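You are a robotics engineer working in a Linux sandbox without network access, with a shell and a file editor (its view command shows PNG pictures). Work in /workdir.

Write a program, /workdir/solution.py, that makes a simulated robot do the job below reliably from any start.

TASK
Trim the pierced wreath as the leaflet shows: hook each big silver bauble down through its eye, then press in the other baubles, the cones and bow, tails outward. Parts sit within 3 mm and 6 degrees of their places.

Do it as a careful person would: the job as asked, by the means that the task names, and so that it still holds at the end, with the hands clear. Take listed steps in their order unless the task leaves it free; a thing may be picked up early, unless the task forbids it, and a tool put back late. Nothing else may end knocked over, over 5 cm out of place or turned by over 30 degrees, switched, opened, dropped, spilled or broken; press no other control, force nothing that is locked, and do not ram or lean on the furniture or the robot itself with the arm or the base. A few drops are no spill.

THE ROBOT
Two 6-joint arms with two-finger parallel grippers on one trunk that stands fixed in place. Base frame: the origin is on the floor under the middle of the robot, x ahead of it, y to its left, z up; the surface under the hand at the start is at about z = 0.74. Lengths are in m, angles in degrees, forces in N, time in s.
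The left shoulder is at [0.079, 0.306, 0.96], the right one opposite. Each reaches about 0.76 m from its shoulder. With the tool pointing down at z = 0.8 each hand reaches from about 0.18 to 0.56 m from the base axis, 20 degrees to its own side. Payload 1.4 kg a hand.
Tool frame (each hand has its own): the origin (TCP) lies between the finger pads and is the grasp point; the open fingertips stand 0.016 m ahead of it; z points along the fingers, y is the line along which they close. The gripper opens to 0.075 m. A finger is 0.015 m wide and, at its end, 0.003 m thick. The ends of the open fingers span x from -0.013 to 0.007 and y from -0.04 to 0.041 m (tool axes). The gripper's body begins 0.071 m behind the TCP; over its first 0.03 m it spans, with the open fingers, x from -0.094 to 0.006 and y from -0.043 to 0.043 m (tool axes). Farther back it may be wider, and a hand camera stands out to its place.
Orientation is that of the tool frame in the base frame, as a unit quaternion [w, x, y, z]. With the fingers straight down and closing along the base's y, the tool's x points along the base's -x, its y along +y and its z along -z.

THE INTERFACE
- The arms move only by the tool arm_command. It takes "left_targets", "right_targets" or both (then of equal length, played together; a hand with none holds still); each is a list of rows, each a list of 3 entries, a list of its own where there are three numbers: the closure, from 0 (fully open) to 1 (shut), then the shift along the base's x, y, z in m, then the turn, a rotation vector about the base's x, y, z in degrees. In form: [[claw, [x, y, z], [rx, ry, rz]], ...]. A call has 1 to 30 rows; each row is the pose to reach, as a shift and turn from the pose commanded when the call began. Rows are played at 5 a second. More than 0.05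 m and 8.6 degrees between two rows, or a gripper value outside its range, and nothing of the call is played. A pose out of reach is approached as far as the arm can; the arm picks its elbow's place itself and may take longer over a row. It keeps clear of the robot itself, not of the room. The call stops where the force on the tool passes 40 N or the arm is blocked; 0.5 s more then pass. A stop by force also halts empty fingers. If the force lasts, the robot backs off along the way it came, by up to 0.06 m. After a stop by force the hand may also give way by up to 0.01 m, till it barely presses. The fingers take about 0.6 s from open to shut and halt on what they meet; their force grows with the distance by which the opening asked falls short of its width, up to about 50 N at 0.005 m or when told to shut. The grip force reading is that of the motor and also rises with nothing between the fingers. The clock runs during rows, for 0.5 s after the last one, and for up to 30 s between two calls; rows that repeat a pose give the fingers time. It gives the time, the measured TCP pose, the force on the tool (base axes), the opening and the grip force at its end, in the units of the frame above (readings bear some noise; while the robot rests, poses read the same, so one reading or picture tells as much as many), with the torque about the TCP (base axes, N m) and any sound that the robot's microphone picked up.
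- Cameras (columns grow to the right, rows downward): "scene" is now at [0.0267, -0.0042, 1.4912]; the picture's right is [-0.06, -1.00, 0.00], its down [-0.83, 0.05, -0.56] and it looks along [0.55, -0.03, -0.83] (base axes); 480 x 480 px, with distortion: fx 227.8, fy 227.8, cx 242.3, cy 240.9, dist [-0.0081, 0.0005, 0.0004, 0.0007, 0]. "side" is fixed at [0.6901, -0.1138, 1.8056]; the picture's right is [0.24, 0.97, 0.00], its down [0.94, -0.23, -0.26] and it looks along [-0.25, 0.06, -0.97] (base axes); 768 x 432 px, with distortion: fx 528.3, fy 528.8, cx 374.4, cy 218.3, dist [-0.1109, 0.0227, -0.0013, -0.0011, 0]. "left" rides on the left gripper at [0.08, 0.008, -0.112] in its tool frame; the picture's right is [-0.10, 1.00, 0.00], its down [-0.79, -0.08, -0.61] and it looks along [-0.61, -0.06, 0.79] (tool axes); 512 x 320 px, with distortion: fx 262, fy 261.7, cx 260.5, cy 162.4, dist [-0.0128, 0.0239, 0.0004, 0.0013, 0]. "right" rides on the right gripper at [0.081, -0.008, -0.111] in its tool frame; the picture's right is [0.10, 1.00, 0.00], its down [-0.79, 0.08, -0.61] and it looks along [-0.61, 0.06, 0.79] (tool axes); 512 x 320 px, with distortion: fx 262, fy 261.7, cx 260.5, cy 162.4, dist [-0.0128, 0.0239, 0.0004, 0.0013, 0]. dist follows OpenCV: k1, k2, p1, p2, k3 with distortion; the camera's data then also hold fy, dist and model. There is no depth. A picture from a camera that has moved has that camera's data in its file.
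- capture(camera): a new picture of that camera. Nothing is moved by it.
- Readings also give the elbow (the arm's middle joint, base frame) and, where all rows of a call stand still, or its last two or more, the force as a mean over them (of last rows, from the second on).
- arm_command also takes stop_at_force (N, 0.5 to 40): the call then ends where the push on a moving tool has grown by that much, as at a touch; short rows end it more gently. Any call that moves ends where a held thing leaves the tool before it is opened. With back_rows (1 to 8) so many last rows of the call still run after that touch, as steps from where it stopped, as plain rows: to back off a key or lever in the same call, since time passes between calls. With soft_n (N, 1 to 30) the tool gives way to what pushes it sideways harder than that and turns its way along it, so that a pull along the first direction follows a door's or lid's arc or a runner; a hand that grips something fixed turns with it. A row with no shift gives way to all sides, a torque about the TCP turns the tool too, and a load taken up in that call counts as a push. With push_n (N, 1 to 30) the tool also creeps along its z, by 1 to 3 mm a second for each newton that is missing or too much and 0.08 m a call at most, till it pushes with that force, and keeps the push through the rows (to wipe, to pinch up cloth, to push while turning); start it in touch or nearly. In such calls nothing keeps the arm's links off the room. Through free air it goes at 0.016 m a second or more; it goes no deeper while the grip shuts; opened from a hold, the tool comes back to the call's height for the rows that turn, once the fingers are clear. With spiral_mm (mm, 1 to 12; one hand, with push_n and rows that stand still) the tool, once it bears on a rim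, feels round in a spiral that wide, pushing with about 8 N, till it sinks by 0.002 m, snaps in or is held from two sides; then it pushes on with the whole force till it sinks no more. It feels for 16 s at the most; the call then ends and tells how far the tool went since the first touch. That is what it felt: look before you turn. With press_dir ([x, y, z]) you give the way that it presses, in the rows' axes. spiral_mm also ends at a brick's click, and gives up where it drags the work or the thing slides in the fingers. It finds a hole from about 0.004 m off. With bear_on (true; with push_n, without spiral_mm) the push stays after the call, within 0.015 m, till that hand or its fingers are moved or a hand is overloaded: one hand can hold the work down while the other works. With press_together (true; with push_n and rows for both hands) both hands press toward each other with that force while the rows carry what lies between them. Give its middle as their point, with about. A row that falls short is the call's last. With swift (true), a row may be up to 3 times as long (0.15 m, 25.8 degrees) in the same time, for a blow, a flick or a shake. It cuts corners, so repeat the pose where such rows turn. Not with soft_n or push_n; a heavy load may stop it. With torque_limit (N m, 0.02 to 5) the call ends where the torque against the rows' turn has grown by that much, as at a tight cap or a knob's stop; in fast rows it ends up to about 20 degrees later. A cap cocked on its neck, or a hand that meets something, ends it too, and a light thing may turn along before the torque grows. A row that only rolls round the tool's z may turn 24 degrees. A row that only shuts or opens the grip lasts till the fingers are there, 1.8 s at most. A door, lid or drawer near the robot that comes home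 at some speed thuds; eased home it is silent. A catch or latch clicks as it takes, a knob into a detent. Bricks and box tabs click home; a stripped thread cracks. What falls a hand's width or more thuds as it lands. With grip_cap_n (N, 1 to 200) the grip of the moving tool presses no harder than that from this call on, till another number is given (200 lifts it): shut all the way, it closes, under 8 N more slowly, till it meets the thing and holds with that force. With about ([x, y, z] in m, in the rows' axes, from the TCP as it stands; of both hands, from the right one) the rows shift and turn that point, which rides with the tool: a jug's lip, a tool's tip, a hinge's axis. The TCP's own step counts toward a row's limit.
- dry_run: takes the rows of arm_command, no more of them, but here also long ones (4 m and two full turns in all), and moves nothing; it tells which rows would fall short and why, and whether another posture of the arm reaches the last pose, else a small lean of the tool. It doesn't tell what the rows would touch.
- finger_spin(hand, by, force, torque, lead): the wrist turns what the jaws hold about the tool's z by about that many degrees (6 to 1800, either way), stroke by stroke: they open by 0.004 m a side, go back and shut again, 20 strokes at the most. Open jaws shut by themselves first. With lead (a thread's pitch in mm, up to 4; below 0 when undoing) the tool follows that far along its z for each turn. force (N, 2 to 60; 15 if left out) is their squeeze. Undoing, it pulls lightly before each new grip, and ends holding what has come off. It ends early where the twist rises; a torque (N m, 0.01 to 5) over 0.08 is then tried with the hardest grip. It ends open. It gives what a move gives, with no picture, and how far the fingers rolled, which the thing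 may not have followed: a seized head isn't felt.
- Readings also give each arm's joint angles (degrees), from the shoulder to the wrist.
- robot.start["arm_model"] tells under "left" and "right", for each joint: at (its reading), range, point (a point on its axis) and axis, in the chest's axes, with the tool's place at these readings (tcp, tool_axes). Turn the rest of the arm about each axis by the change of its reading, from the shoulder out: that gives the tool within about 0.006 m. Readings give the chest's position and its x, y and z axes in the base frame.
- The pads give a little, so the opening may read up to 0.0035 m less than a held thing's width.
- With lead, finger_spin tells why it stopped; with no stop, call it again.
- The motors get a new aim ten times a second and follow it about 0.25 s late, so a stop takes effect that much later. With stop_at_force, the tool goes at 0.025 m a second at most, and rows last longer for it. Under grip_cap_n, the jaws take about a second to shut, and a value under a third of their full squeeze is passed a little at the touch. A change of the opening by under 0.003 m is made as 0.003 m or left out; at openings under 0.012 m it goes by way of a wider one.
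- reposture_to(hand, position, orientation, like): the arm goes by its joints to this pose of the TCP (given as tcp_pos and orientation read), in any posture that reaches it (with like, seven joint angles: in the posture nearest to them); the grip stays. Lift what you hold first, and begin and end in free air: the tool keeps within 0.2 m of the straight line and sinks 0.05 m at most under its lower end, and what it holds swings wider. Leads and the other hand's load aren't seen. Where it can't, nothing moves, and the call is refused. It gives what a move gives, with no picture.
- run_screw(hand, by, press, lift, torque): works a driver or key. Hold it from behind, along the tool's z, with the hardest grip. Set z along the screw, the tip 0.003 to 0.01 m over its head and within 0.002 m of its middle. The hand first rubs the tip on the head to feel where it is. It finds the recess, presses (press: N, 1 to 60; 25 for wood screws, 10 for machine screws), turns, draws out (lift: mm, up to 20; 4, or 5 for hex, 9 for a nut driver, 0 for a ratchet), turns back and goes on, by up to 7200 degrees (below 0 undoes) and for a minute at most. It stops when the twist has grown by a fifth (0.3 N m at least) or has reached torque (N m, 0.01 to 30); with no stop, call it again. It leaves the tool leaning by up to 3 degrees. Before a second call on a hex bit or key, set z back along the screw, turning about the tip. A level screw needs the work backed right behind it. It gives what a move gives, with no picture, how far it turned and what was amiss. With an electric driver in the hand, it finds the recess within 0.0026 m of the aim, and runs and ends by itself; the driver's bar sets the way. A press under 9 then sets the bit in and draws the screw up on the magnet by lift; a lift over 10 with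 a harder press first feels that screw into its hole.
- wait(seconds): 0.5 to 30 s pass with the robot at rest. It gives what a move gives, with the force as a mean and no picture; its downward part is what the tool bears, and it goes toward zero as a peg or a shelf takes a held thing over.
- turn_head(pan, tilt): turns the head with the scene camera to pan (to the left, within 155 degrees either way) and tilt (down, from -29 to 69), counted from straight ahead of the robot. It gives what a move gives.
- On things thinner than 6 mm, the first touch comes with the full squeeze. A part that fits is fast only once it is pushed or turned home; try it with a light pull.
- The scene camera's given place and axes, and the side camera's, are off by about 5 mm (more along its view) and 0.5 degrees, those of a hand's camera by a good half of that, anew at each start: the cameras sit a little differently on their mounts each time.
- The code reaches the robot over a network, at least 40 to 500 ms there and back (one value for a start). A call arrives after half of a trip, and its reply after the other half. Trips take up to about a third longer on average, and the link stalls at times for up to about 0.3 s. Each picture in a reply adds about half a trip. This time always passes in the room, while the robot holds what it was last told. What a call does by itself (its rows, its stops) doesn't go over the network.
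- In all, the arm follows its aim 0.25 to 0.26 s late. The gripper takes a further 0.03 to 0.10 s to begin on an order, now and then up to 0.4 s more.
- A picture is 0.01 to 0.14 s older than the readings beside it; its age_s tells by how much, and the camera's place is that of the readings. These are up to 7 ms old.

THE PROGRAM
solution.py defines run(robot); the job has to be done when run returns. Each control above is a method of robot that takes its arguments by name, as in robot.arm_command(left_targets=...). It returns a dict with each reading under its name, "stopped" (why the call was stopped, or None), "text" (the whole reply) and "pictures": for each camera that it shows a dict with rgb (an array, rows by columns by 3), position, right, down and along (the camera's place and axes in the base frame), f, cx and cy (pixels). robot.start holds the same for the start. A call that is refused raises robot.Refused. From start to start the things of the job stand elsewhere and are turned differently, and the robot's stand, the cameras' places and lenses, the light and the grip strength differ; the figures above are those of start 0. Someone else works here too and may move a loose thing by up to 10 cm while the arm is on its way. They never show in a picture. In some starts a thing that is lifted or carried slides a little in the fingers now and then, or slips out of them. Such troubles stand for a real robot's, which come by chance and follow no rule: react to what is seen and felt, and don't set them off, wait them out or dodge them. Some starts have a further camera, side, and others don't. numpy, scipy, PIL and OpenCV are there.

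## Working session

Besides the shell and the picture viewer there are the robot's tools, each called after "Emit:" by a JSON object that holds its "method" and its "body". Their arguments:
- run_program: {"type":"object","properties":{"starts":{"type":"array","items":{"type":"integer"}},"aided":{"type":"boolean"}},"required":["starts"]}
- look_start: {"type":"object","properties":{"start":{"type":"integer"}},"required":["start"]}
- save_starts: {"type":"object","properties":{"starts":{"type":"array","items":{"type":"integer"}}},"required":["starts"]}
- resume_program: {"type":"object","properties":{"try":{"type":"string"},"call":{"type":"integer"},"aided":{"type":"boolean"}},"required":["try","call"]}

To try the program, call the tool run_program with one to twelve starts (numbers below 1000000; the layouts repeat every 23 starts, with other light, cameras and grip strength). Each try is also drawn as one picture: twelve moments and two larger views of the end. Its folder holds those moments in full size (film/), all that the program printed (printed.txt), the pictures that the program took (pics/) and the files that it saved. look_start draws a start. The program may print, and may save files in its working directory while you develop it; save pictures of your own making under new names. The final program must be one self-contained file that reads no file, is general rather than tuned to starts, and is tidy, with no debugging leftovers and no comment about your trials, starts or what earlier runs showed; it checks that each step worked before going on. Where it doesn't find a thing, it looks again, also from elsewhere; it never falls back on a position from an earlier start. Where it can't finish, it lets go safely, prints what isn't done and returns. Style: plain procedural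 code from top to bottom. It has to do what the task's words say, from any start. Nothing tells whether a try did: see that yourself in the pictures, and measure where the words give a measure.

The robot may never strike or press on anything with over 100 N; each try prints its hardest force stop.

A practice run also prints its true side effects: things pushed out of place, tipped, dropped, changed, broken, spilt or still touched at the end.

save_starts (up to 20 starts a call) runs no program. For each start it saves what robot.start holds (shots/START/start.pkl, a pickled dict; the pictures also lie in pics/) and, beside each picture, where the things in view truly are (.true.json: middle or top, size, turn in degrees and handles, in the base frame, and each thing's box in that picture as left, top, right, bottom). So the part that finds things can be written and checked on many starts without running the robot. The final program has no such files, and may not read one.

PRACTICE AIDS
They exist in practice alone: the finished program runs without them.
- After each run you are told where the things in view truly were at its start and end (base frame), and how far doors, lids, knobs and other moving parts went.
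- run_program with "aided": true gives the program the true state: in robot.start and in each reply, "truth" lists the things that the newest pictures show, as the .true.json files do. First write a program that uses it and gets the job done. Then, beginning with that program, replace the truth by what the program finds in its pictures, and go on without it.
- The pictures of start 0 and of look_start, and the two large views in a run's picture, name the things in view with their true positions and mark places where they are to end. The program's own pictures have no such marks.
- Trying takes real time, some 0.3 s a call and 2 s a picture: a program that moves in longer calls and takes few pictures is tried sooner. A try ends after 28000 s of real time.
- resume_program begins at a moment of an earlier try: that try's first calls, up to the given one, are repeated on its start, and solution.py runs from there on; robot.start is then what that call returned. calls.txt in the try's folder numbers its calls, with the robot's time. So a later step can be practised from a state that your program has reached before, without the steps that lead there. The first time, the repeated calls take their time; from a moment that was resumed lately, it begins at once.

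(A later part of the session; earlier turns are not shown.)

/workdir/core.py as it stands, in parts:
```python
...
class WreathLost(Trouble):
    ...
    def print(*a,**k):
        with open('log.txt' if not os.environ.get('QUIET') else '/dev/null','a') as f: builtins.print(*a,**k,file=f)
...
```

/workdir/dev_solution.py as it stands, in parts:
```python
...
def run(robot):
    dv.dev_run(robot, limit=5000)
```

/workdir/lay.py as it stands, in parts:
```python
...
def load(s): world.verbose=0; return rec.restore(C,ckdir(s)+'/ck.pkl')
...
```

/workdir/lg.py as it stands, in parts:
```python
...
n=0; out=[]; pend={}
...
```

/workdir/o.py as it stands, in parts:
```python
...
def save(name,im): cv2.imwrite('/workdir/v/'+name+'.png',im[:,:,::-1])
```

```bash
cd /workdir && sed -n '/^def add_rests/,/^def plan_meeting/p' src/h_plan.py; cat src/d_shapes.py | sed -n '1,200p' | grep -v "^$" | head -120
```

```text
def add_rests(graph, which, taking, putting, lift=0.0, toll=0.0):
    """Add the edges on which the part is taken from some of its rests, or put there."""
    grips = graph.grips.poses if putting else graph.grips.firsts
    for some in np.array_split(which, len(which) // 25 + 1):
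        a, r, g, costs = reachable(graph.part, shifted(graph.rests[some], lift * UP), grips)
        hands, rests = a * graph.size + g, 2 * graph.size + some[r]
        if taking:
            add_edges(graph, rests, hands, costs + graph.grips.costs[g])
        if putting:
            swings = norm(difference(graph.rests[some], graph.rests[1])[r, 3:]) * (graph.part.kind == "hook")
            tolls = toll + 3 * graph.grips.rough[g] + 1.2 * (swings > DEG) + swings / 2
            add_edges(graph, hands, rests, costs + tolls * np.isin(rests, graph.goals), lift)


def add_passes(graph):
    """Add edges on which the part is passed on, from grips that are easy to come by to grips that lead on well."""
    edges, size = graph.edges, graph.size
    graph.meetings = [meetings(arm, world.wreath)[:300] for arm in world.arms.values()]
    hands, outer = np.minimum(edges["tail"], edges["head"]), is_outer(graph)
    for group in itertools.product((hands < size, hands >= size), (edges["tail"] == hands, edges["head"] == hands)):
        check_edges(graph, random.permutation(np.flatnonzero(outer & group[0] & group[1] & ~edges["checked"]))[:250])
    behind, ahead = (cost[:2 * size].reshape(2, size) for cost in costs_to_ends(graph, edges[edges["checked"] | ~outer]))
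    for a in (0, 1):
        orders = [np.argsort(cost)[:np.isfinite(cost).sum()] for cost in (behind[a], ahead[1 - a])]
        given, taken = (np.r_[order[:50], random.permutation(order[50:])[:40]] for order in orders)
        cosines = np.einsum("aik,bik->kab", graph.grips.poses[given, :3, :3], graph.grips.poses[taken, :3, :3])
        i, j = np.nonzero((np.abs(cosines[1]) < 0.6) & (np.abs(cosines[2]) < 0.55))
        add_edges(graph, a * size + given[i], (1 - a) * size + taken[j], 1.2 + 3 * graph.grips.rough[taken[j]] + cosines[2, i, j] ** 2)


def is_outer(graph):
    """Which edges take the part from where it is or put it where it may end."""
    rests = np.maximum(graph.edges["tail"], graph.edges["head"]) - 2 * graph.size
    return (rests >= 0) & (rests <= len(graph.goals))


def check_edges(graph, which):
    """Add to the costs of edges for what the hands come near."""
    edges, grips, size = graph.edges[which], graph.grips, graph.size
    hands, rests = np.minimum(edges["tail"], edges["head"]), np.maximum(edges["tail"], edges["head"]) - 2 * size
    taking, g = edges["head"] == hands, hands % size
    for a, arm in enumerate(world.arms.values()):
        if (own := (rests >= 0) & (hands // size == a)).any():
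            poses = np.where(taking[own, None, None], grips.firsts[g[own]], grips.poses[g[own]])
            edges["cost"][own] += crowding(arm, graph.part, shifted(graph.rests[rests[own]], edges["lift"][own, None] * UP),
                                           poses, grips.widths[g[own]], np.where(taking[own], PLAY, RELEASE))
        if (own := (rests < 0) & (edges["tail"] // size == a)).any():
            given, taken = edges["tail"][own] % size, edges["head"][own] % size
            relative = inverse(grips.poses[given]) @ grips.poses[taken]
            room = room_between(relative, grips.widths[given], grips.widths[taken])
            reached = (strain(backward(other_arm(arm), graph.meetings[a] @ relative[:, None])) < 0.5).mean(1)
            costs = 3 * np.maximum(1 - room / 0.008, 0) ** 2 + np.maximum(1 - reached / 0.06, 0)
            edges["cost"][own] += np.where((room > 3 * MM) & (reached > 0.015), costs, np.inf)
    edges["checked"] = True
    graph.edges[which] = edges


def costs_to_ends(graph, edges):
    """The cost of the cheapest way from the start to each node, and from each node to a goal, in eight steps at most."""
    behind, ahead = np.full((2, 2 * graph.size + len(graph.rests)), np.inf)
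    behind[graph.start], ahead[graph.goals] = 0, 0
    tails, heads, costs = (np.ascontiguousarray(edges[key]) for key in ("tail", "head", "cost"))
    for _ in range(8):
        np.minimum.at(behind, heads, behind[tails] + costs)
        np.minimum.at(ahead, tails, ahead[heads] + costs)
    return behind, ahead


def cheapest(graph):
    """The edges of the cheapest way through the graph. Only those of the most promising ways are checked for room."""
    edges = graph.edges
    for _ in range(100):
        behind, ahead = costs_to_ends(graph, edges)
        through = behind[edges["tail"]] + edges["cost"] + ahead[edges["head"]]
        best = through < ahead[graph.start] + 1e-6
        if edges["checked"][best].all():
            return edges[best][np.unique(behind[edges["tail"][best]], return_index=True)[1]]
        urgency = np.where(edges["checked"], np.inf, through - 0.7 * is_outer(graph) - 100 * best)
        batch = np.argsort(urgency)[:120]
        check_edges(graph, batch[np.isfinite(urgency[batch])])
    return edges[:0]


def plan(part, ends):
    """The cheapest way to bring a part to one of the poses ends: the grip in which it is carried first,
    and the rest or the other hand's grip to which that leads. None if there is no way."""
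    arms, grips = list(world.arms.values()), useful_grips(part, ends)
    rests, size = np.concatenate([part.pose[None], ends, stations(part)]), len(grips.poses)
    graph = Record(part=part, grips=grips, rests=rests, size=size, start=2 * size, edges=np.zeros(0, EDGE),
                   goals=2 * size + 1 + np.arange(len(ends)))
    if part.holder:
        grips.poses[0] = grips.firsts[0] = inverse(part.in_hand)
        grips.widths[0], grips.rough[0] = part.width, by_legs(part, part.width)
        graph.start = size * (part.holder is arms[1])
    else:
        add_rests(graph, np.array([0]), True, False)
    for lift, toll in [(0, 0), *LIFTS.get(part.kind, ())]:
        add_rests(graph, 1 + np.arange(len(ends)), False, True, lift, toll)
    way = cheapest(graph)
    for enough, by_stations in ((3.6, False), (5.4, True)):
        if not len(way) or way["cost"].sum() > enough - bool(part.holder):
            if by_stations:
                add_rests(graph, np.arange(1 + len(ends), len(rests)), True, True)
            add_passes(graph)
            way = cheapest(graph)
    print("  plan cost %.2f" % way["cost"].sum(), "edges", len(graph.edges), "legs", [(("LR"[e["head"] // size], round(grips.widths[e["head"] % size] * 1e3)) if e["head"] < 2 * size else ("put", round(e["lift"] * 1e3))) + ((round(np.arccos(-(rests[max(e["head"], e["tail"]) - 2 * size] @ grips.poses[min(e["head"], e["tail"]) % size])[2, 2]) / DEG),) if max(e["head"], e["tail"]) >= 2 * size else ("pass",)) + (round(float(e["cost"]), 1),) for e in way])  #D
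    if not len(way):
        print("  no plan", "at start", np.isfinite(graph.edges["cost"][graph.edges["tail"] == graph.start]).sum(), "at goal", np.isfinite(graph.edges["cost"][np.isin(graph.edges["head"], graph.goals)]).sum())  #D
        return None

    def grip_at(node):
        return Record(arm=arms[node // size], grip=grips.firsts[node % size], squared=grips.poses[node % size],
                      width=grips.widths[node % size])

    edge = way[0 if part.holder else 1]
    leg = grip_at(edge["tail"])
    leg.taker = grip_at(edge["head"]) if edge["head"] < 2 * size else None
    leg.rest, leg.lift, leg.home = rests[max(edge["head"] - 2 * size, 0)], edge["lift"], edge["head"] in graph.goals
    return leg


def plan_meeting(part, taker):
# ---------------------------------------------------------------- the parts' shapes, in mm and upright as they end
def globe(count):
    k = np.arange(count) + 0.5
    z = 1 - 2 * k / count
    return polar(np.sqrt(1 - z * z), k * np.pi * (3 - np.sqrt(5)), z)
def lathe(profile, count=24):
    return np.vstack([polar(radius, np.arange(count) * 2 * np.pi / count, z) for radius, z in profile])
def rounded_box(half, radius):
    return np.sign(globe(150)) * (np.array(half) - radius) + globe(150) * radius
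def beads(start, end, count, radius):
    return np.c_[np.linspace(start, end, count), np.full(count, radius)]
def in_metres(kind, materials, importance, probes, solids, wires=(), **lengths):
    """A shape: convex solids and thin wires with their materials, probes of its colours and spheres that fill it."""
    return Record(kind=kind, materials=materials, importance=np.array(importance),
                  probes=[(name, np.array(points) * MM, weight) for name, points, weight in probes],
                  solids=[solid * MM for solid in solids], wires=[wire * MM for wire in wires],
                  **{name: np.array(length) * MM for name, length in lengths.items()})
def small_bauble(kind, radius):
    return in_metres(kind, [kind] * 2, [0.2, 1], [(kind, np.linspace([0, 0, -25], [0, 0, -31], 4), 1)],
                     [globe(800) * radius, lathe([(5.1, -19), (5.1, -30.8)])], radius=radius, core=23.5,
                     marks=[[0, 0, -31]], root=[0, 0, -24], spheres=[[0, 0, 0, 21], [0, 0, -22, 5], [0, 0, -26.5, 5.4]])
EYE = turn(1, 114 * DEG)
def big_bauble():
    arc = np.linspace(0.5, 2 * np.pi - 0.5, 24)
    ring = carry(EYE, np.c_[0 * arc, 5.44 * np.sin(arc), 40.8 - 5.44 * np.cos(arc)])
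    cap = carry(EYE, np.linspace([0, 0, 32], [0, 0, 36], 3))
    return in_metres("silver", ["silver", "silver", "wire"], [0.1, 0.5, 1], [("wire", np.vstack([ring[::2], cap]), 1)],
                     [globe(800) * 28.45, carry(EYE, lathe([(4.7, 28), (4.7, 34.9)]))], [ring], radius=28.45, core=31,
                     marks=ring[[12]], root=cap[0], spheres=np.vstack([[0, 0, 0, 28.5], [28, 0, -12.5, 5],
                                                          np.c_[ring[::3], np.full(8, 0.8)]]))
def hook():
    legs = [np.linspace([-9, 0, -3], [-9, 0, -37], 18), np.linspace([9, 0, -3], [9, 0, -15.5], 9)]
    corners = np.array([[x, 0, z] for x in (-1, 1) for z in (-1, 1)])
    return in_metres("hook", ["bead", "wire", "wire"], [0.5, 1, 1],
                     [("bead", corners * 4.7, 0.7), ("wire", legs[0][3::2], 1), ("wire", legs[1][3::2], 0.4)],
                     [rounded_box([6.15, 3.95, 6.15], 1.7)], legs, radius=0, core=8, marks=[legs[0][-1], legs[1][-1]],
                     root=legs[0][5],
                     spheres=np.vstack([np.c_[corners * 2.4, np.full(4, 4)], beads(*legs[0][[0, -1]], 10, 0.7),
                                        beads(*legs[1][[0, -1]], 4, 0.7)]))
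def stem(top, end):
    return lathe([(2.1, top), (2.1, end + 1.3), (1.1, end)], 12)
def cone():
    body = lathe([(8.9, -15), (12.3, -10), (13.5, -4), (13.3, 3), (11.6, 10), (8.3, 17), (5, 22), (1.5, 25)])
    return in_metres("cone", ["cone", "stem"], [0.3, 1],
                     [("cone", lathe([(7, -12), (10, 0), (7, 12), (1, 21)], 5), 1),
                      ("stem", np.linspace([0, 0, -18], [0, 0, -34], 6), 1)],
                     [body, stem(-15, -34.8)], radius=0, core=13, marks=[[0, 0, -35]], root=[0, 0, -20],
                     spheres=np.vstack([[[0, 0, -3, 13], [0, 0, 4, 12.5], [0, 0, 13, 9.5], [0, 0, 20, 5]],
                                        beads([0, 0, -18], [0, 0, -32.7], 5, 2.1)]))
def bow():
    """The tails point along x; the knot with its stem lies 8 mm behind the middle."""
    def mirrored(points):
        return np.vstack([points, np.array(points) * [1, -1, 1, 1][:len(points[0])]])
    loop = np.array([[-7, 8.6, 6.6], [-19.2, 14.4, 6.6], [4.7, 25.7, 11.1], [-24.3, 25.9, 11.1], [6.5, 35.1, 9.1],
                     [-28.9, 35.3, 9.1], [7, 36.2, 0.2], [-29.3, 37.6, 0.2], [5.2, 31.8, -6.8], [-26.3, 31.7, -6.8],
                     [0.6, 5.5, -2.3], [-16.2, 5.8, -2.3]])
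    inner = np.array([[-3.9, 0.2, -5], [44, 14, -5.8], [32.8, 22, -5.8], [-1.2, 7.5, -5]])
    outer = np.array([[1.6, 14.8, -5], [36, 34.2, -5.8], [32.8, 22, -5.8], [-1.2, 7.5, -5]])
    ribbon = mirrored([[-8, 0, 0], [-11, 20, 4], [-2, 33, 5], [-21, 30, 5], [10, 8, -5], [24, 14, -5], [40, 15, -5],
                       [35, 27, -5]])
    gaps = mirrored([[38, 0, -5], [54, 18, -5], [28, 42, -5], [-10, 48, 0], [-40, 28, 0], [-32, 0, 0]])
    spheres = mirrored([[-11, 0, 0, 7], [-5, 0, 0, 7], [-9, 13, -1, 5.5], [-6, 21, 1, 7], [-14, 21, 1, 7],
                        [-2, 30, 2, 8.5], [-20, 30, 2, 8.5], [8, 11, -6.5, 1.5], [16, 17, -6.5, 2], [24, 11, -6.5, 2],
                        [26, 23, -6.5, 2], [42, 15, -6.5, 2], [35, 32, -6.5, 2]])
    return in_metres("bow", ["bow", "stem"] + ["bow"] * 6, [1] * 8,
                     [("bow", ribbon, 2), ("bow", gaps, -1), ("stem", np.linspace([-8, 0, -13], [-8, 0, -27], 4), 0.3)],
                     [rounded_box([9.9, 7, 7], 3) - [8, 0, 0], stem(-6, -31.7) - [8, 0, 0]]
                     + [piece * [1, side, 1] for side in (1, -1) for piece in (loop, inner, outer)], radius=0, core=32,
                     marks=[[-8, 0, -31], [44, 0, 0]], root=[-8, 0, -16],
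                     spheres=np.vstack([spheres, beads([-8, 0, -12], [-8, 0, -29.6], 5, 2.1)]))
SHAPES = {shape.kind: shape for shape in (big_bauble(), hook(), small_bauble("red", 20.3), small_bauble("gold", 20.9),
                                          cone(), bow())}
```

```bash
cd /workdir && cat > t85.py <<'E'
import sys,re,subprocess,glob
for d in sorted(glob.glob('runs/%s_start*'%sys.argv[1])):
    t=subprocess.run(['python3','lg.py',d.split('/')[1]],capture_output=True,text=True).stdout.split('\nS ')
    for s in t:
        if '\n eye [' not in s: continue
        head=s.split('\n')[0].split()
        pl=re.findall(r'\(put,(\d+),(\d+),(\S+?)\)\]',s)
        eye=re.search(r' eye \[(.*?)\] .* proof (\S+)',s)
        after=s[eye.end():]
        em=re.findall(r'~eyed\+* \S+?/(\S+?)>\S+?/(\S+) n(\d+)',after)
        hk=re.findall(r'~hook\+* \S+?>\S+?/(\S+?)/',after)
        ab=re.search(r'above .* n=(\d+)',s); 
        print(d[-2:],'p',head[0],'n',head[2],pl[-1] if pl else '', 'eye',eye.group(1),'pr',eye.group(2),'hook',hk[-1:] ,' '.join(f'{a}>{b}@{n}' for a,b,n in em), 'above@',ab and ab.group(1),'W' if '~wreath' in s else '', s.strip().split('\n')[-1][:40] if not s.strip().split('\n')[-1].startswith(' ') else '')
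E
python3 t85.py 053 | tr -d "'"
```

```text
47 p 3 n 354 (0, 11, 2.5) eye -0.2 -0.3 -0.4 pr 7 hook [-119]  above@ 394  
47 p 4 n 649 (0, 0, 1.0) eye -0.7 -0.7 -1.6 pr 4 hook [-90]  above@ 666  
47 p 5 n 809 (0, 39, 2.9) eye 1.3 0.6 3.5 pr 16 hook [-24] 71/114>73/115@839 -178/110>-178/112@839 above@ 827 W 
48 p 3 n 512 (0, 8, 1.3) eye -1.5 -0.4 -2.2 pr 7 hook [-90]  above@ 525  
48 p 4 n 631 (0, 10, 1.1) eye -1.8 -0 -2.9 pr 5 hook [-89] 108/116>104/119@638 above@ 641  
49 p 3 n 493 (0, 52, 3.9) eye -1.4 -0.5 -0.6 pr 5 hook [30] -89/114>-90/112@510 -90/112>-90/112@512 160/113>160/116@516 above@ 507  
49 p 4 n 742 (0, 3, 1.0) eye 0.6 -0.4 -0.4 pr 13 hook [-1]  above@ 786  
49 p 5 n 908 (0, 44, 1.4) eye -0.8 0.3 1.4 pr 21 hook [1] -90/112>-90/115@921 -90/115>-91/113@934 above@ 923  
50 p 3 n 333 (0, 7, 1.7) eye -1 -0.9 -1.4 pr 11 hook [-90]  above@ 349  
50 p 4 n 437 (0, 27, 2.5) eye 0.6 -1.4 0.2 pr 12 hook [-89]  above@ 456  
50 p 5 n 594 (0, 11, 2.6) eye 1.5 0.2 2.1 pr 13 hook [-46]  above@ 604  
51 p 3 n 321 (0, 0, 1.1) eye -0.1 -1 0.5 pr 9 hook [-90] 71/114>70/117@328 above@ 330  
51 p 4 n 413 (0, 8, 1.0) eye -0.3 -0.3 -0.9 pr 7 hook [-90]  above@ 431  
51 p 5 n 508 (0, 42, 3.1) eye -0.1 -0 0.5 pr 16 hook [-12]  above@ 527  
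52 p 3 n 577 (0, 21, 2.7) eye -0.9 -2 -0.8 pr 4 hook [-136]  above@ 593  
52 p 4 n 900 (0, 13, 1.0) eye 1 -2.1 -0.7 pr 3 hook [-91]  above@ 920  
52 p 5 n 1169 (0, 38, 3.0) eye 0.8 0.1 0.6 pr 5 hook [-13]  above@ 1182 W 
53 p 3 n 346 (0, 3, 1.2) eye -1 -0.1 -1.1 pr 10 hook [-90]  above@ 366  
53 p 4 n 459 (0, 6, 1.0) eye 0.2 0.3 1.4 pr 12 hook [-90]  above@ 472  
53 p 5 n 526 (9, 30, 11.2) eye -0.7 -0.1 -0.1 pr 15 hook []  above@ None  the right arm does not reach down
53 p 5 n 585 (0, 36, 4.6) eye -0.8 0.1 -0 pr 20 hook [28]  above@ 604  
54 p 3 n 414 (0, 18, 2.8) eye -0.5 0.4 -0.6 pr 4 hook [-135]  above@ 437  
54 p 4 n 568 (0, 9, 1.0) eye 1 2.4 4.2 pr -3 hook [-89]  above@ 583  
54 p 5 n 773 (0, 52, 3.1) eye 0.8 0.1 -1.2 pr 16 hook [-14]  above@ 785  
55 p 3 n 346 (0, 3, 1.6) eye -1.6 -1.4 -1.8 pr 11 hook [-89] 67/117>68/117@366 -178/113>-178/113@366 68/117>67/117@368 109/115>109/116@368 -178/113>-177/112@368 above@ 359 W 
55 p 4 n 471 (0, 7, 1.0) eye -0.2 -0.6 -0.9 pr 2 hook [-91]  above@ 483  
55 p 5 n 604 (0, 8, 2.2) eye -0.1 1.3 1.3 pr 15 hook [-91]  above@ 630 W 
56 p 3 n 359 (0, 4, 1.5) eye -1.4 -0.8 -1.5 pr 17 hook [-90] -177/113>-177/111@378 above@ 374  
56 p 4 n 436 (0, 11, 1.1) eye 0.6 -3.3 -0.9 pr 1 hook [-90]  above@ 448  
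56 p 5 n 516 (0, 26, 3.2) eye 9.3 -1.5 -2.2 pr 3 hook [-46] -177/111>-175/118@525 107/112>109/112@532 -175/118>169/114@532 above@ 531  
57 p 3 n 362 (0, 10, 1.8) eye -0.3 -0.5 -0.4 pr 11 hook [-89]  above@ 380  
57 p 4 n 471 (0, 5, 1.0) eye -0.4 0.1 -0.7 pr 1 hook [-88]  above@ 487  
57 p 5 n 906 (0, 45, 3.2) eye 0.1 0.4 1.2 pr 22 hook [4] 111/114>110/115@922 77/115>76/115@922 -176/113>-176/112@922 above@ 918 W 
58 p 3 n 312 (0, 2, 1.3) eye -0.8 -0.3 -1.3 pr 6 hook [-90]  above@ 325  
58 p 4 n 422 (0, 11, 1.0) eye -0.1 5.9 6.1 pr 5 hook [-90]  above@ 435  
58 p 5 n 532 (0, 8, 2.6) eye -0.6 -0.1 0.6 pr 18 hook [-46] 70/115>73/118@544 -177/113>-175/115@546 above@ 550  
```

```bash
cd /workdir && cat src/g_hands.py
```

```text
# ---------------------------------------------------------------- fine moves

# Joints stick and then slip, the elbow by several millimetres, so near the work it is kept still.
JOINT_SETS = np.array(list(itertools.product((False, True), repeat=6)))[1:]
SLIP = np.array([0.06, 0.15, 0.4, 0.14, 0.17, 0.12])
SHOULDER, ELBOW = np.eye(6)[1], np.eye(6)[2]
PINCH = np.array([0, 0, 0.01])


def way_up(T):
    """Straight up from a pose, or slanting forward where the trunk hangs over it."""
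    return unit(UP + np.multiply.outer(between(T[..., 0, 3], 0.23, 0.19), [0.7, 0, 0]))


def way_out(T):
    """The steepest direction in which the open fingers at the tool pose T can leave what lies between them."""
    return unit(way_up(T) - T[..., :3, 1] * (T[..., :3, 1] * way_up(T)).sum(-1, keepdims=True))


def creep(arm, waypoints):
    """Pass through close joint waypoints. Moving joints are led by their friction, which is learnt on the spot;
    the aims of the others are put in the middle of it, so that they do not slip."""
    goal = waypoints[-1]
    moving = np.abs(goal - arm.q) > 0.03 * DEG
    way = (np.sign(goal - arm.q) * moving).astype(int)
    goal, joints = goal + 0.8 * (way - arm.lean) * moving * UNLOADED * BACKLASH, np.arange(6)
    lead = friction_lag(arm, goal, way * [1.1, 1.15, 1, 1, 0.9, 0.9]) + arm.leads[way, joints]
    aims = [arm.aim]
    for q in [*waypoints[:-1], goal]:
        aims += ramp(arm, aims[-1], np.where(moving, q, arm.q) + lead, 0.4)
    play(arm, aims[1:] + aims[-1:] * 3)
    arm.way = way
    arm.leads[way, joints] += np.clip(0.8 * (goal - arm.q), -0.3 * DEG, 0.5 * DEG) * moving


def miss_at(arm, goal, point):
    """The step from the tool to the pose goal, taken at a point that is given in the tool frame."""
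    return difference(goal @ pose(point), tool_of(arm) @ pose(point))


def leverage(arm, q, point):
    """How a point of the tool moves and turns with each joint."""
    return jacobian(arm, q, carry(true_tool(arm, q), point[None])[0])


def steer(arm, goal, point, across=0.6 * MM, along=2 * MM):
    """Bring a point of the tool finely to a pose, moving only the joints that are worth it.
    It may miss by so much across and along the arc on which the shoulder moves it."""
    arc = unit(leverage(arm, arm.q, point)[:3, 1])
    weights = np.eye(6) * 2 / DEG
    weights[:3, :3] = 2 * (np.eye(3) / across + np.outer(arc, arc) * (1 / along - 1 / across))
    for _ in range(10):
        miss = weights @ miss_at(arm, goal, point)
        if norm(miss[:3]) < 2 and norm(miss[3:]) < 3.5:
            return True
        A = weights @ leverage(arm, arm.q, point) * DEG
        parts = A * JOINT_SETS[:, None, :]
        steps = np.linalg.solve(np.swapaxes(parts, 1, 2) @ parts + 2 * np.eye(6), (miss @ parts)[..., None])[..., 0]
        costs = ((steps @ A.T - miss) ** 2).sum(1) + 2 * (steps ** 2).sum(1) + JOINT_SETS @ (SLIP ** 2 * (A ** 2).sum(0))
        creep(arm, [arm.q + steps[costs.argmin()] * DEG])
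    return False


def elbow_still(arm, q, goal, point):
    """Joint angles near q, with the same elbow, that put a point of the tool where the pose goal has it."""
    weights = np.repeat([1 / (0.3 * MM), 1 / DEG], 3)
    for _ in range(4):
        miss = difference(goal @ pose(point), true_tool(arm, q, arm.lean) @ pose(point)) * weights
        q = q + np.linalg.lstsq(leverage(arm, q, point) * weights[:, None] * (1 - ELBOW), miss, rcond=None)[0]
    return q, norm(miss)


def glide(arm, goal, point=PINCH, step=0.005):
    """Move a point of the tool on a straight line to a pose nearby, with the elbow still if that will do."""
    start = tool_of(arm) @ pose(point)
    change = difference(goal @ pose(point), start)
    count = int(max(norm(change[:3]) / step, norm(change[3:]) * 0.1 / step)) + 1
    poses = nudged(start, np.linspace(0, 1, count + 1)[:, None] * change) @ pose(-point)
    if elbow_still(arm, arm.q, goal, point)[1] < 1.6:
        line = np.array([elbow_still(arm, arm.q, T, point)[0] for T in poses])
    else:
        line = joints_for(arm, poses, arm.lean)
    if joint_room(line).min() < -DEG:
        raise Trouble(f"the {arm.name} arm cannot go straight on")
    creep(arm, line[1:] - line[0] + arm.q)


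def joints_at(arm, goal):
    q = joints_for(arm, goal, arm.lean)
    if np.isnan(q).any():
        raise Trouble(f"the {arm.name} arm does not reach")
    return q


def short_of(arm, goal, point, shift):
    """The pose, off the pose goal by a shift, from which the tool gets there with the elbow still."""
    q, turned = elbow_still(arm, joints_at(arm, goal), shifted(goal, shift), point)
    return true_tool(arm, q, arm.lean) if turned < 4 and joint_room(q) > 0 else shifted(goal, shift)


def on_arc(arm, goal, point, rise):
    """The pose, higher than the pose goal by rise, from which the shoulder alone lowers the tool there."""
    q = joints_at(arm, goal)
    return true_tool(arm, q + SHOULDER * rise / leverage(arm, q, point)[2, 1], arm.lean)


def sink(arm, goal, point):
    """Lower the tool by the shoulder alone, gently, to the height of the pose goal; gives how far it stays above."""
    for _ in range(3):
        above = -miss_at(arm, goal, point)[2]
        if above > 0.4 * MM:
            creep(arm, [arm.q - SHOULDER * above / leverage(arm, arm.q, point)[2, 1]])
    return -miss_at(arm, goal, point)[2]


def aim_to_press(arm, q, force, point):
    """The aim at which the soft joints, at the angles q, press with a force at a point of the tool."""
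    give = leverage(arm, q, point)[:3].T @ force / STIFFNESS
    return np.clip(q + give + friction_lag(arm, q, np.clip(give / DEG, -1, 1)), *LIMITS)


def bear(arm, force, point, peak=None):
    """Press with a force at a point of the tool, after a short push with the force peak if one is given."""
    arm.way, arm.leads = np.zeros(6), np.minimum(np.abs(arm.leads), 0.3 * DEG) * np.sign(arm.leads)
    aims, pace = [arm.aim], 0.3 if peak is None else 0.6
    for push in [force] if peak is None else [peak, force]:
        aims += ramp(arm, aims[-1], aim := aim_to_press(arm, arm.q, push, point), pace) + [aim] * 3
    play(arm, aims[1:])


def relax(arm):
    """Take all force off the tool."""
    bear(arm, np.zeros(3), np.zeros(3))
```

```bash
cd /workdir && python3 lg.py 053_start58 1212 1480 | cut -c1-150 | grep -v -E "^   ~(red|gold|cone|hook\+)" | head -90
```

```text
S 14 n 1212 t 3003
 examine bow [492 -226.6 780.5] z [0.01 0 1] [26 0 74 80 64 76 55 46] [26 0 118 84 78 118 61 48] proof 711 T484,-229,770/-86/0
 off [201.5 -271.9 1.4 -0.1 0.3 4.6] False False
 plan cost 2 edges 2272 legs [(R,20,2,1.0),(put,0,2,1.0)]
 before the grip [-0.2 0.2 -0.2 -0.3 -0.2 -0.2] [9 0 40 35 31 29 32 7] [10 0 59 38 35 36 35 7]
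 at grip [-0.8 -0.2 0.1 -0 0 0.1] n=1221 gap 28.1 [snap]
 closed on 19.5 n=1222 gap 19.1 [snap]
   ~bow 484,-229,770/-86/0>282,42,809/-91/0 n1225
 in hand [-0.7 0.3 -0.1 1 -0.7 -0.2] [0 0 35 52 37 28 53 17] [0 4 54 59 43 41 56 24] proof 361 doubt [0.3 0.5] T282,43,809/-91/0
   ~bow 282,42,809/-91/0>285,44,794/-91/0 n1232
 above [-0.1 0.7 0.8 0 0.1 0.2] n=1233 gap 19.1
   ~bow 285,44,794/-91/0>283,42,791/-91/1 n1234
 sunk [0.1 -0.3 0.7 -0.1 0 0.2] stays 2.3 n=1236 gap 19.1
 bears 2 [-0.1 -0.7 -20 -0.2 -0 0.2] n=1237 gap 19.1
   ~bow 283,42,791/-91/1>283,44,781/-91/1 n1238
 bears 4 [0.4 -1.2 -10.7 0 -0.3 0.3] n=1238 gap 19.1
   ~bow 283,44,781/-91/1>283,44,774/-91/2 n1239
 bears 7 [0.6 -1.4 -2 0.2 -0.6 0.4] n=1240 gap 19.1
 press 8 n=1241 gap 19.1
 press 14 n=1242 gap 19.1 [snap]
 left at [-0.3 1.1 2.5 -0.3 0.6 -0.4]
   ~bow 283,44,774/-91/2>282,43,772/-91/0 n1245
S 14 n 1248 t 3092
 examine bow [289.9 45.7 781.2] z [0 -0 1] [9 0 29 49 23 48 53 38] [24 0 95 68 59 118 66 49] proof 189 T282,43,772/-91/0
 examine bow [290.2 45.1 782.1] z [-0.01 0 1] [19 0 81 76 47 99 91 76] [38 0 155 104 84 164 109 87] proof 717 T282,43,772/-91/0
 off [-0.4 -0.2 2.9 -0.2 -0.3 -0.6] True True
 inspect 8 red [-0.3 0.1 0.2 -0.2 -0.1 -0.2] [95 0] [118 0]
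 inspect 6 red [0.1 0 1.2 -0.1 0.1 0.1] [53 0] [55 0]
 inspect 7 red [-0.2 -0.1 0.2 -0.3 0.1 0.1] [202 0] [224 0]
 inspect 10 gold [-0.4 0.1 0.1 0.3 0.1 -0.1] [170 0] [194 0]
 inspect 9 gold [-0.2 -0.2 0.1 0 -0.1 -0.2] [57 0] [66 0]
 inspect 11 gold [-0 -0.1 0 0.4 -0.2 -0.6] [177 0] [221 0]
 inspect 14 bow [-0.8 -0.2 1.2 -0.8 -0 -0.2] [12 0 96 60 39 66 63 43] [22 0 133 64 56 88 72 55]
 inspect 0 silver [-0.3 -0.2 0.6 0.5 3.7 -1.8] [224 23 40] [262 27 60]
 inspect 12 cone [-0.5 -0.3 0.1 -0.3 1 -0.1] [93 0] [101 0]
 inspect 5 hook [-0.6 0.4 0.7 -1.7 0.5 2.5] [77 18 14] [88 22 16]
 inspect 1 silver [-0.5 -0.1 0.5 0.3 1.2 0.6] [102 18 50] [117 32 62]
 inspect 2 silver [-0.1 -0.4 0.5 -4.9 -1.9 -2.2] [192 13 24] [215 22 34]
 inspect 13 cone [-0.4 -0.4 -0.3 -0.1 1.3 0.3] [157 0] [183 0]
 inspect 4 hook [0.5 0.7 0.1 -1 -8 -2.4] [22 11 25] [72 14 29]
 inspect 3 hook [-0.4 -0.4 0.5 0.1 0.7 0.4] [38 19 12] [65 19 25]
S 2 n 1272 t 3159
 examine silver [520.7 27.6 792] z [-0 0.04 1] [110 16 25] [139 23 40] proof 13 T519,33,788/-170/117
 examine silver [520.6 27.5 791.8] z [0 0.04 1] [180 35 48] [214 42 64] proof 37 T519,33,788/-170/117
 off [-0.8 0.1 0.4 -2.5 0.3 9.9] True True
 plan cost 2.1 edges 2476 legs [(L,57,10,1.0),(put,0,9,1.0)]
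 before the grip [0.4 0.7 0 -0 -0.1 -0.1] [69 14 19] [75 17 22]
 at grip [-0.9 0.4 -1.3 -0.4 -0.6 -0.3] n=1288 gap 66.5 [snap]
   ~eyed 520,32,788/-170/117>519,33,789/-168/117 n1289
 closed on 56.9 n=1289 gap 55.7 [snap]
   ~eyed 519,33,789/-168/117>521,32,791/-178/115 n1295
   ~bow 282,43,772/-91/0>287,45,772/-92/0 n1295
   ~wreath 411,40,756/-91/0>415,42,756/-92/0 n1295
   ~eyed+ 367,142,788/108/117>372,144,788/107/117 n1295
   ~eyed++ 362,-59,788/72/117>366,-59,788/72/117 n1295
   ~hook 527,67,770/-85/0>532,67,770/-86/1 n1295
 turned [-0.2 0.7 -2.3 -0.3 -0.5 -0.7] n=1296 gap 55.7
   ~eyed 521,32,791/-178/115>523,33,788/-172/113 n1299
   ~wreath 415,42,756/-92/0>415,42,756/-92/0 n1300
   ~bow 287,45,772/-92/0>288,47,774/-98/0 n1300
   ~eyed+ 366,-59,788/72/117>367,-58,787/72/117 n1299
S 2 n 1302 t 3240
   ~hook 397,-64,770/-92/0>401,-63,771/-93/0 n1304
 examine silver [523.5 27.8 792.2] z [0.07 0.08 0.99] [124 24 32] [140 31 41] proof 19 T524,32,788/-173/113
 off [2.1 0.3 0.8 -4.4 4.5 4.5] True True
 plan cost 2.1 edges 2422 legs [(L,57,9,1.0),(put,0,9,1.0)]
 before the grip [-0 -0.7 0 0.5 0.1 0.1] [70 0 4] [80 0 6]
 at grip [-0.2 0.5 0.1 -0.1 -0.6 -0.1] n=1312 gap 65.5 [pop,pop,,pop]
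   ~eyed 523,33,788/-172/113>525,32,789/-173/114 n1313
 closed on 56.9 n=1313 gap 55.7 [pop,pop,,pop]
   ~eyed 525,32,789/-173/114>522,34,791/-177/111 n1314
 turned [-0.3 -0.8 -2.4 0.4 -0.2 0.1] n=1314 gap 55.7
   ~eyed 522,34,791/-177/111>524,33,789/-171/108 n1318
S 2 n 1320 t 3282
the wreath is not where it was
 wreath again [0.4 0.4] [411.4 50.5] [410.6 43.7]
 wreath again [0.8 0.7] [413.6 45.2] [410.6 43.7]
S 2 n 1332 t 3308
 examine silver [524.6 27.1 790.6] z [0.06 -0.07 1] [133 30 40] [143 35 47] proof 29 T524,33,789/-171/108
 off [0.4 -0.8 -0.8 4.3 3 9.4] True True
 plan cost 2 edges 2376 legs [(L,57,12,1.0),(put,0,16,1.0)]
 before the grip [-0.1 1.1 0.2 0.3 0.2 0.2] [68 10 15] [75 16 22]
 at grip [-0.8 -0.1 0.2 0.2 0.3 -0] n=1345 gap 65.5
 closed on 56.9 n=1346 gap 55.7
   ~eyed 524,33,789/-171/108>528,29,792/179/115 n1354
   ~bow 288,47,774/-98/0>295,50,774/-101/0 n1354
   ~eyed+ 372,144,788/107/117>384,143,788/105/114 n1354
   ~wreath 415,42,756/-92/0>422,39,757/-94/0 n1354
   ~hook 532,67,770/-86/1>540,60,770/-88/1 n1354
   ~eyed++ 367,-58,787/72/117>369,-59,788/69/115 n1354
```

```bash
cd /workdir && python3 lg.py 053_start58 0 1275 m | grep -E "~eyed|^S|~wreath" | cut -c1-150 | grep -B1 -E "~eyed|~wreath" | grep -v "^--" | tail -42; ls runs/053_start58/ | head -30
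```

```text
   ~eyed 446,360,786/-149/114>446,359,826/-149/114 n239
   ~eyed 446,359,826/-149/114>525,27,808/-178/114 n241
   ~eyed 525,27,808/-178/114>527,31,796/-177/114 n245
   ~eyed 527,31,796/-177/114>529,31,797/-177/114 n247
   ~eyed 529,31,797/-177/114>531,30,807/-177/115 n248
   ~eyed 531,30,807/-177/115>530,31,801/-177/114 n250
   ~eyed 530,31,801/-177/114>529,32,790/-177/114 n251
   ~eyed 529,32,790/-177/114>530,31,791/-177/114 n253
   ~eyed 530,31,791/-177/114>528,33,791/-177/114 n254
   ~eyed 528,33,791/-177/114>531,31,794/-177/114 n256
   ~eyed 531,31,794/-177/114>528,33,792/-177/114 n258
   ~eyed 528,33,792/-177/114>531,31,793/-177/114 n259
   ~eyed 531,31,793/-177/114>529,32,793/-177/114 n260
   ~eyed 529,32,793/-177/114>528,33,789/-177/113 n262
   ~eyed 371,139,789/109/115>372,139,787/109/117 n265
   ~eyed 528,33,789/-177/113>528,31,788/-177/113 n267
S 3 n 336 t 841
   ~eyed 372,139,787/109/117>371,138,788/109/117 n337
S 5 n 532 t 1322
   ~eyed 371,-64,788/70/115>370,-64,788/73/118 n544
   ~eyed 528,31,788/-177/113>526,31,788/-175/115 n546
S 7 n 823 t 2040
   ~wreath 417,37,756/-90/0>415,36,757/-90/0 n863
   ~eyed 526,31,788/-175/115>524,29,788/-169/117 n863
S 12 n 1081 t 2678
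   ~wreath 415,36,757/-90/0>411,40,756/-91/0 n1106
   ~eyed 371,138,788/109/117>367,142,788/108/117 n1106
   ~eyed 370,-64,788/73/118>363,-61,788/73/117 n1106
   ~eyed 524,29,788/-169/117>520,32,788/-170/117 n1106
   ~eyed 363,-61,788/73/117>362,-59,788/72/117 n1108
S 2 n 1272 t 3159
   ~eyed 520,32,788/-170/117>519,33,789/-168/117 n1289
   ~eyed 519,33,789/-168/117>517,33,790/-177/115 n1290
   ~wreath 411,40,756/-91/0>415,42,756/-92/0 n1295
   ~eyed 367,142,788/108/117>372,144,788/107/117 n1295
   ~eyed 362,-59,788/72/117>366,-59,788/72/117 n1295
   ~eyed 517,33,790/-177/115>521,32,791/-178/115 n1295
   ~eyed 521,32,791/-178/115>520,33,790/-177/115 n1297
   ~wreath 415,42,756/-92/0>415,42,754/-92/1 n1298
   ~eyed 366,-59,788/72/117>367,-58,787/72/117 n1299
   ~eyed 520,33,790/-177/115>523,33,788/-172/113 n1299
   ~wreath 415,42,754/-92/1>415,42,756/-92/0 n1300
calls.txt
ck_1009.pkl
ck_1052.pkl
ck_1081.pkl
ck_1124.pkl
ck_1144.pkl
ck_1174.pkl
ck_1186.pkl
ck_1212.pkl
ck_1248.pkl
ck_1255.pkl
ck_1302.pkl
ck_1320.pkl
ck_1332.pkl
ck_1363.pkl
ck_1371.pkl
ck_1400.pkl
ck_1414.pkl
ck_1445.pkl
ck_1458.pkl
ck_1470.pkl
ck_1495.pkl
ck_1527.pkl
ck_1567.pkl
ck_157.pkl
ck_1594.pkl
ck_1606.pkl
ck_1640.pkl
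ck_1647.pkl
ck_1659.pkl
```

```bash
cd /workdir && python3 lg.py 053_start58 823 823 | cut -c1-150 | tail -22;  python3 lg.py 053_start58 1081 1081 | cut -c1-150 | tail -26 | grep -v -E "~(red|gold|hook|eyed)"; ls runs/053_start58/ | grep -v ck_; ls runs/053_start58/pics | wc -l
```

```text
 examine red [252.9 -204.9 788.7] z [-0.02 -0.76 -0.65] [121 0] [154 0] proof 0 T253,-208,782/-86/0
 examine red [253 -205 788.6] z [0.02 0.04 1] [190 0] [227 0] proof 0 T253,-208,782/-86/0
 off [-69.8 -182.5 -0.9 -0 -0 -0] False False
 plan cost 2 edges 27880 legs [(R,41,4,1.0),(put,0,4,1.0)]
 before the grip [0.8 -0.2 -0.1 0 -0 0] [63 0] [80 0]
 at grip [0.5 -0 0.6 0.2 -0 -0] n=837 gap 49.5 [snap]
 closed on 40.6 n=838 gap 40.5 [snap]
   ~red 253,-208,782/-86/0>324,-27,811/114/0 n841
 in hand [0.1 0.1 0.5 -2 -2.3 -1.5] [79 12] [90 14] proof 12 doubt [0.6 1.4] T375,-352,758/87/58
 in hand [0.1 0.1 0.6 -1.7 0.7 -1.9] [86 25] [98 26] proof 41 doubt [0.6 0.8] T375,-352,758/87/58
   ~red 324,-27,811/114/0>324,-24,799/115/3 n850
 above [0.5 0.4 0.2 0.1 -0 -0.1] n=854 gap 40.5
   ~red 324,-24,799/115/3>322,-26,793/114/2 n855
 sunk [1.2 1.3 2.8 0.3 -0.3 -0.1] stays 0.2 n=857 gap 40.5
   ~red 322,-26,793/114/2>323,-26,786/114/1 n858
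 bears 2 [0.8 0.7 -1.1 0.5 -0.4 -0.1] n=859 gap 40.5
 press 8 n=860 gap 40.5
   ~red 323,-26,786/114/1>322,-26,784/114/1 n861
 press 14 n=861 gap 40.5 [snap]
 left at [-1.1 -0.4 -0.3 -0.5 0.5 0.1]
   ~wreath 417,37,756/-90/0>415,36,757/-90/0 n863
   ~eyed 526,31,788/-175/115>524,29,788/-169/117 n863
   ~cone 475,-56,818/155/3>477,-57,803/156/3 n1100
 above [0.4 -0.6 1.4 0.9 1 0.8] n=1101 gap 25.3
   ~cone 477,-57,803/156/3>476,-56,799/155/3 n1102
 sunk [-0.1 -0.2 1.2 1.1 1.2 0.8] stays 1.8 n=1104 gap 25.3
 bears 2 [-0.5 0.7 -17.5 1.3 1.2 0.8] n=1105 gap 25.3
   ~wreath 415,36,757/-90/0>411,40,756/-91/0 n1106
   ~cone 476,-56,799/155/3>470,-55,786/155/2 n1106
 bears 4 [6 -2 -5.3 0.9 -0.2 0.9] n=1106 gap 25.3
   ~cone 470,-55,786/155/2>470,-53,781/155/0 n1112
the wreath is not where it was
 wreath again [0.9 0.8] [407.6 43.9] [415.5 40.4]
 wreath again [0.8 0.6] [410 44.1] [407.6 43.9]
calls.txt
d_0161_seen_silver.pkl
d_0172_hand_silver.pkl
d_0193_seen_silver.pkl
d_0198_seen_silver.pkl
d_0210_hand_silver.pkl
d_0226_seen_silver.pkl
d_0231_seen_silver.pkl
d_0244_hand_silver.pkl
d_0275_seen_silver.pkl
d_0280_seen_hook.pkl
d_0303_pass_hook.pkl
d_0317_hand_hook.pkl
d_0346_seen_hook.pkl
d_0353_seen_hook.pkl
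d_0389_seen_hook.pkl
d_0411_pass_hook.pkl
d_0430_hand_hook.pkl
d_0451_seen_hook.pkl
d_0456_seen_hook.pkl
d_0491_seen_hook.pkl
d_0520_pass_hook.pkl
d_0538_hand_hook.pkl
d_0566_seen_hook.pkl
d_0596_seen_hook.pkl
d_0625_seen_hook.pkl
d_0652_seen_hook.pkl
d_0681_seen_hook.pkl
d_0704_seen_hook.pkl
d_0729_seen_hook.pkl
d_0766_seen_hook.pkl
d_0775_seen_red.pkl
d_0794_hand_red.pkl
d_0803_hand_red.pkl
d_0829_seen_red.pkl
d_0848_hand_red.pkl
d_0874_seen_red.pkl
d_0888_hand_red.pkl
d_0910_seen_gold.pkl
d_0930_hand_gold.pkl
d_0936_hand_gold.pkl
d_0971_seen_gold.pkl
d_0990_hand_gold.pkl
d_1013_seen_gold.pkl
d_1026_hand_gold.pkl
d_1056_seen_cone.pkl
d_1071_pass_cone.pkl
d_1090_hand_cone.pkl
d_1131_seen_cone.pkl
d_1149_seen_cone.pkl
d_1166_pass_cone.pkl
d_1196_hand_cone.pkl
d_1216_seen_bow.pkl
d_1228_hand_bow.pkl
d_1254_seen_bow.pkl
d_1280_seen_silver.pkl
d_1306_seen_silver.pkl
d_1336_seen_silver.pkl
d_1375_seen_silver.pkl
d_1418_seen_silver.pkl
d_1469_seen_silver.pkl
d_1474_seen_silver.pkl
d_1504_seen_silver.pkl
d_1520_hand_silver.pkl
d_1534_hand_silver.pkl
d_1539_hand_silver.pkl
d_1571_seen_silver.pkl
d_1610_seen_silver.pkl
d_1652_seen_silver.pkl
d_1663_seen_silver.pkl
d_1692_seen_silver.pkl
d_1729_seen_silver.pkl
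d_1760_seen_silver.pkl
d_1802_seen_silver.pkl
d_1809_seen_silver.pkl
d_1837_seen_silver.pkl
d_1890_seen_silver.pkl
d_1895_seen_silver.pkl
d_1900_seen_silver.pkl
d_1928_seen_silver.pkl
d_1953_seen_silver.pkl
d_1982_seen_silver.pkl
d_2010_seen_silver.pkl
film
film.png
log.txt
m_0161_seen_silver.png
m_0172_hand_silver.png
m_0193_seen_silver.png
m_0198_seen_silver.png
m_0210_hand_silver.png
m_0226_seen_silver.png
m_0231_seen_silver.png
m_0244_hand_silver.png
m_0275_seen_silver.png
m_0280_seen_hook.png
m_0303_pass_hook.png
m_0317_hand_hook.png
m_0346_seen_hook.png
m_0353_seen_hook.png
m_0389_seen_hook.png
m_0411_pass_hook.png
m_0430_hand_hook.png
m_0451_seen_hook.png
m_0456_seen_hook.png
m_0491_seen_hook.png
m_0520_pass_hook.png
m_0538_hand_hook.png
m_0566_seen_hook.png
m_0596_seen_hook.png
m_0625_seen_hook.png
m_0652_seen_hook.png
m_0681_seen_hook.png
m_0704_seen_hook.png
m_0729_seen_hook.png
m_0766_seen_hook.png
m_0775_seen_red.png
m_0794_hand_red.png
m_0803_hand_red.png
m_0829_seen_red.png
m_0848_hand_red.png
m_0874_seen_red.png
m_0888_hand_red.png
m_0910_seen_gold.png
m_0930_hand_gold.png
m_0936_hand_gold.png
m_0971_seen_gold.png
m_0990_hand_gold.png
m_1013_seen_gold.png
m_1026_hand_gold.png
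m_1056_seen_cone.png
m_1071_pass_cone.png
m_1090_hand_cone.png
m_1131_seen_cone.png
m_1149_seen_cone.png
m_1166_pass_cone.png
m_1196_hand_cone.png
m_1216_seen_bow.png
m_1228_hand_bow.png
m_1254_seen_bow.png
m_1280_seen_silver.png
m_1306_seen_silver.png
m_1336_seen_silver.png
m_1375_seen_silver.png
m_1418_seen_silver.png
m_1469_seen_silver.png
m_1474_seen_silver.png
m_1504_seen_silver.png
m_1520_hand_silver.png
m_1534_hand_silver.png
m_1539_hand_silver.png
m_1571_seen_silver.png
m_1610_seen_silver.png
m_1652_seen_silver.png
m_1663_seen_silver.png
m_1692_seen_silver.png
m_1729_seen_silver.png
m_1760_seen_silver.png
m_1802_seen_silver.png
m_1809_seen_silver.png
m_1837_seen_silver.png
m_1890_seen_silver.png
m_1895_seen_silver.png
m_1900_seen_silver.png
m_1928_seen_silver.png
m_1953_seen_silver.png
m_1982_seen_silver.png
m_2010_seen_silver.png
pics
printed.txt
solution.py
764
```

```bash
cd /workdir && cat > t86.py <<'E'
import sys,pickle,numpy as np,cv2
import core as C
from PIL import Image
def crops(f,k=6,half=34):
    d=pickle.load(open(f,'rb'))
    print(type(d), d.keys() if hasattr(d,'keys') else len(d))
crops('runs/053_start58/d_1280_seen_silver.pkl')
E
python3 t86.py; grep -n "def dev_mark" -A28 core.py
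```

```text
3200:def dev_mark(name,part,T,extra=None):
3201-    import rec,sys
3202-    if world.robot is None: return
3203-    rec.checkpoint(sys.modules[__name__],'d_%04d_%s_%s.pkl'%(world.robot.n,name,part.kind),(part,T,extra,getattr(world.robot,'truth',None)),part)
3204-    ims=[]
3205-    for v in part.views:
3206-        u=project(v,T[None,:3,3])[0]; r=.055/norm(T[:3,3]-v.pose[:3,3])*v.focal[0]; k=130/r; M=np.array([[k,0,130-k*u[0]],[0,k,130-k*u[1]]])
3207-        c=cv2.warpAffine((255*np.clip((v.rgb-12)/255,0,1)**.8*(.7+.3*v.free[...,None])).astype(np.uint8),M,(260,260),flags=cv2.INTER_CUBIC)
3208-        p,n,_=outline(part.shape,v,T)
3209-        for x in project(v,carry(T,p))@M[:,:2].T+M[:,2]: cv2.circle(c,tuple(np.round(x*16).astype(int)),8,(0,255,0),-1,cv2.LINE_AA,4)
3210-        ims.append(c)
3211-    cv2.imwrite('m_%04d_%s_%s.png'%(world.robot.n,name,part.kind),np.hstack(ims)[:,:,::-1])Traceback (most recent call last):
  File "/workdir/t86.py", line 7, in <module>
    crops('runs/053_start58/d_1280_seen_silver.pkl')
    ~~~~~^^^^^^^^^^^^^^^^^^^^^^^^^^^^^^^^^^^^^^^^^^^
  File "/workdir/t86.py", line 5, in crops
    d=pickle.load(open(f,'rb'))
_pickle.UnpicklingError: A load persistent id instruction was encountered, but no persistent_load function was specified.
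```

```bash
cd /workdir && python3 - <<'E'
from PIL import Image
import glob
fs=['runs/053_start58/m_1280_seen_silver.png','runs/053_start58/m_1306_seen_silver.png']+sorted(glob.glob('runs/053_start58/m_0766*'))
ims=[Image.open(f) for f in fs]
ims=[i.resize((i.width*3//2,i.height*3//2),Image.LANCZOS) for i in ims]
W=max(i.width for i in ims); H=sum(i.height for i in ims)
o=Image.new('RGB',(W,H)); y=0
for i in ims: o.paste(i,(0,y)); y+=i.height
o.save('v/a.png'); print(o.size)
E
cat rec.py | head -60
```

```text
(1560, 1170)
# development wrapper: records every call and reply
import pickle,time,cv2,copy,numpy as np
class TimeUp(Exception): pass
class Rec:
    def __init__(s,robot): s.robot=robot; s.start=robot.start; s.Refused=robot.Refused; s.log=[]; s.truth=robot.start.get('truth'); s.n=0; s.last=robot.start; s.clock=0; s.known=[]; s.limit=1e9
    def __getattr__(s,name):
        f=getattr(s.robot,name)
        def g(**kw):
            s.n+=1; r=f(**kw)
            if r.get('truth'): s.truth=r['truth']; s.watch()
            if s.clock>s.limit: s.limit=1e9; raise TimeUp()
            s.last=r; s.clock=r.get('clock',s.clock)
            return r
        return g
    def watch(s):
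        T=s.truth; d=lambda a,b:np.linalg.norm(np.subtract(a['centre'],b['centre']))+1e3*(a['name']!=b['name'])
        K=list(s.known); new=[]
        for t in T:
            k=min(K,key=lambda k:d(k,t),default=None)
            if k is not None and d(k,t)<.0016 and abs(k['tilt']-t['tilt'])<3: K.remove(k)
            else: new.append(t)
        for t in new:
            k=min(K,key=lambda k:d(k,t),default=None); total={'pierced wreath':1,'velvet bow':1,'stemmed pine cone':2}.get(t['name'],3)
            if k is not None and d(k,t)<10 and (d(k,t)<.02 or sum(x['name']==t['name'] for x in s.known)>=total):
                K.remove(k); s.known.remove(k)
                with open('log.txt','a') as f: print('      MOVED',t['name'].split()[-2:],k['centre'],k['yaw'],k['tilt'],'->',t['centre'],t['yaw'],t['tilt'],'n',s.n,file=f)
            s.known.append(t)
def packview(v):
    d={k:x for k,x in vars(v).items() if k not in('rgb','free','arm') and isinstance(x,(np.ndarray,float,int,str))}
    d['gains']=v.arm.gains if v.arm else np.ones(3,np.float32); d['rgb']=cv2.imencode('.png',np.clip(v.rgb/d['gains']-11.5,0,255).astype(np.uint8))[1]; d['free']=cv2.imencode('.png',v.free.astype(np.uint8))[1]; d['arm']=v.arm.name if v.arm else None
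    return d
def unpackview(d,C):
    v=C.Record(**d); v.cues={}; v.slack=d.get('slack',1); v.rgb=(cv2.imdecode(d['rgb'],1).astype(np.float32)+12)*d.get('gains',np.float32(1)); v.free=cv2.imdecode(d['free'],0).astype(np.float32); v.arm=C.world.arms.get(d['arm']); return v
def checkpoint(C,name,extra=None,only=None):
    """pickles the world; views are packed, shapes go by name"""
    class P(pickle.Pickler):
        def persistent_id(s,o):
            if isinstance(o,C.Record) and hasattr(o,'rgb'): return ('view',pickle.dumps(packview(o)))
            if isinstance(o,C.Record) and hasattr(o,'solids'): return ('shape',o.kind)
            if o is C.world.robot: return ('robot',0)
    keep=[(p,p.views) for p in C.world.parts if p is not only and p is not getattr(C.world,'current',None)]
    for p,v in keep: p.views=[]
    w=dict(vars(C.world))
    if only is not None: w.pop('surveyed',None)
    with open(name,'wb') as f: P(f).dump((w,C.world.robot.n,extra))
    for p,v in keep: p.views=v
def restore(C,name):
    views=[]
    class U(pickle.Unpickler):
        def persistent_load(s,k):
            if k[0]=='shape': return C.SHAPES[k[1]]
            if k[0]=='robot': return C.world.robot
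            d=pickle.loads(k[1]); v=unpackview(d,C); views.append((v,d['arm'])); return v
    w,n,extra=U(open(name,'rb')).load()
    vars(C.world).update(w)
    for v,a in views: v.arm=C.world.arms.get(a)
    if C.world.robot is not None: C.world.robot.n=n
    return extra
```

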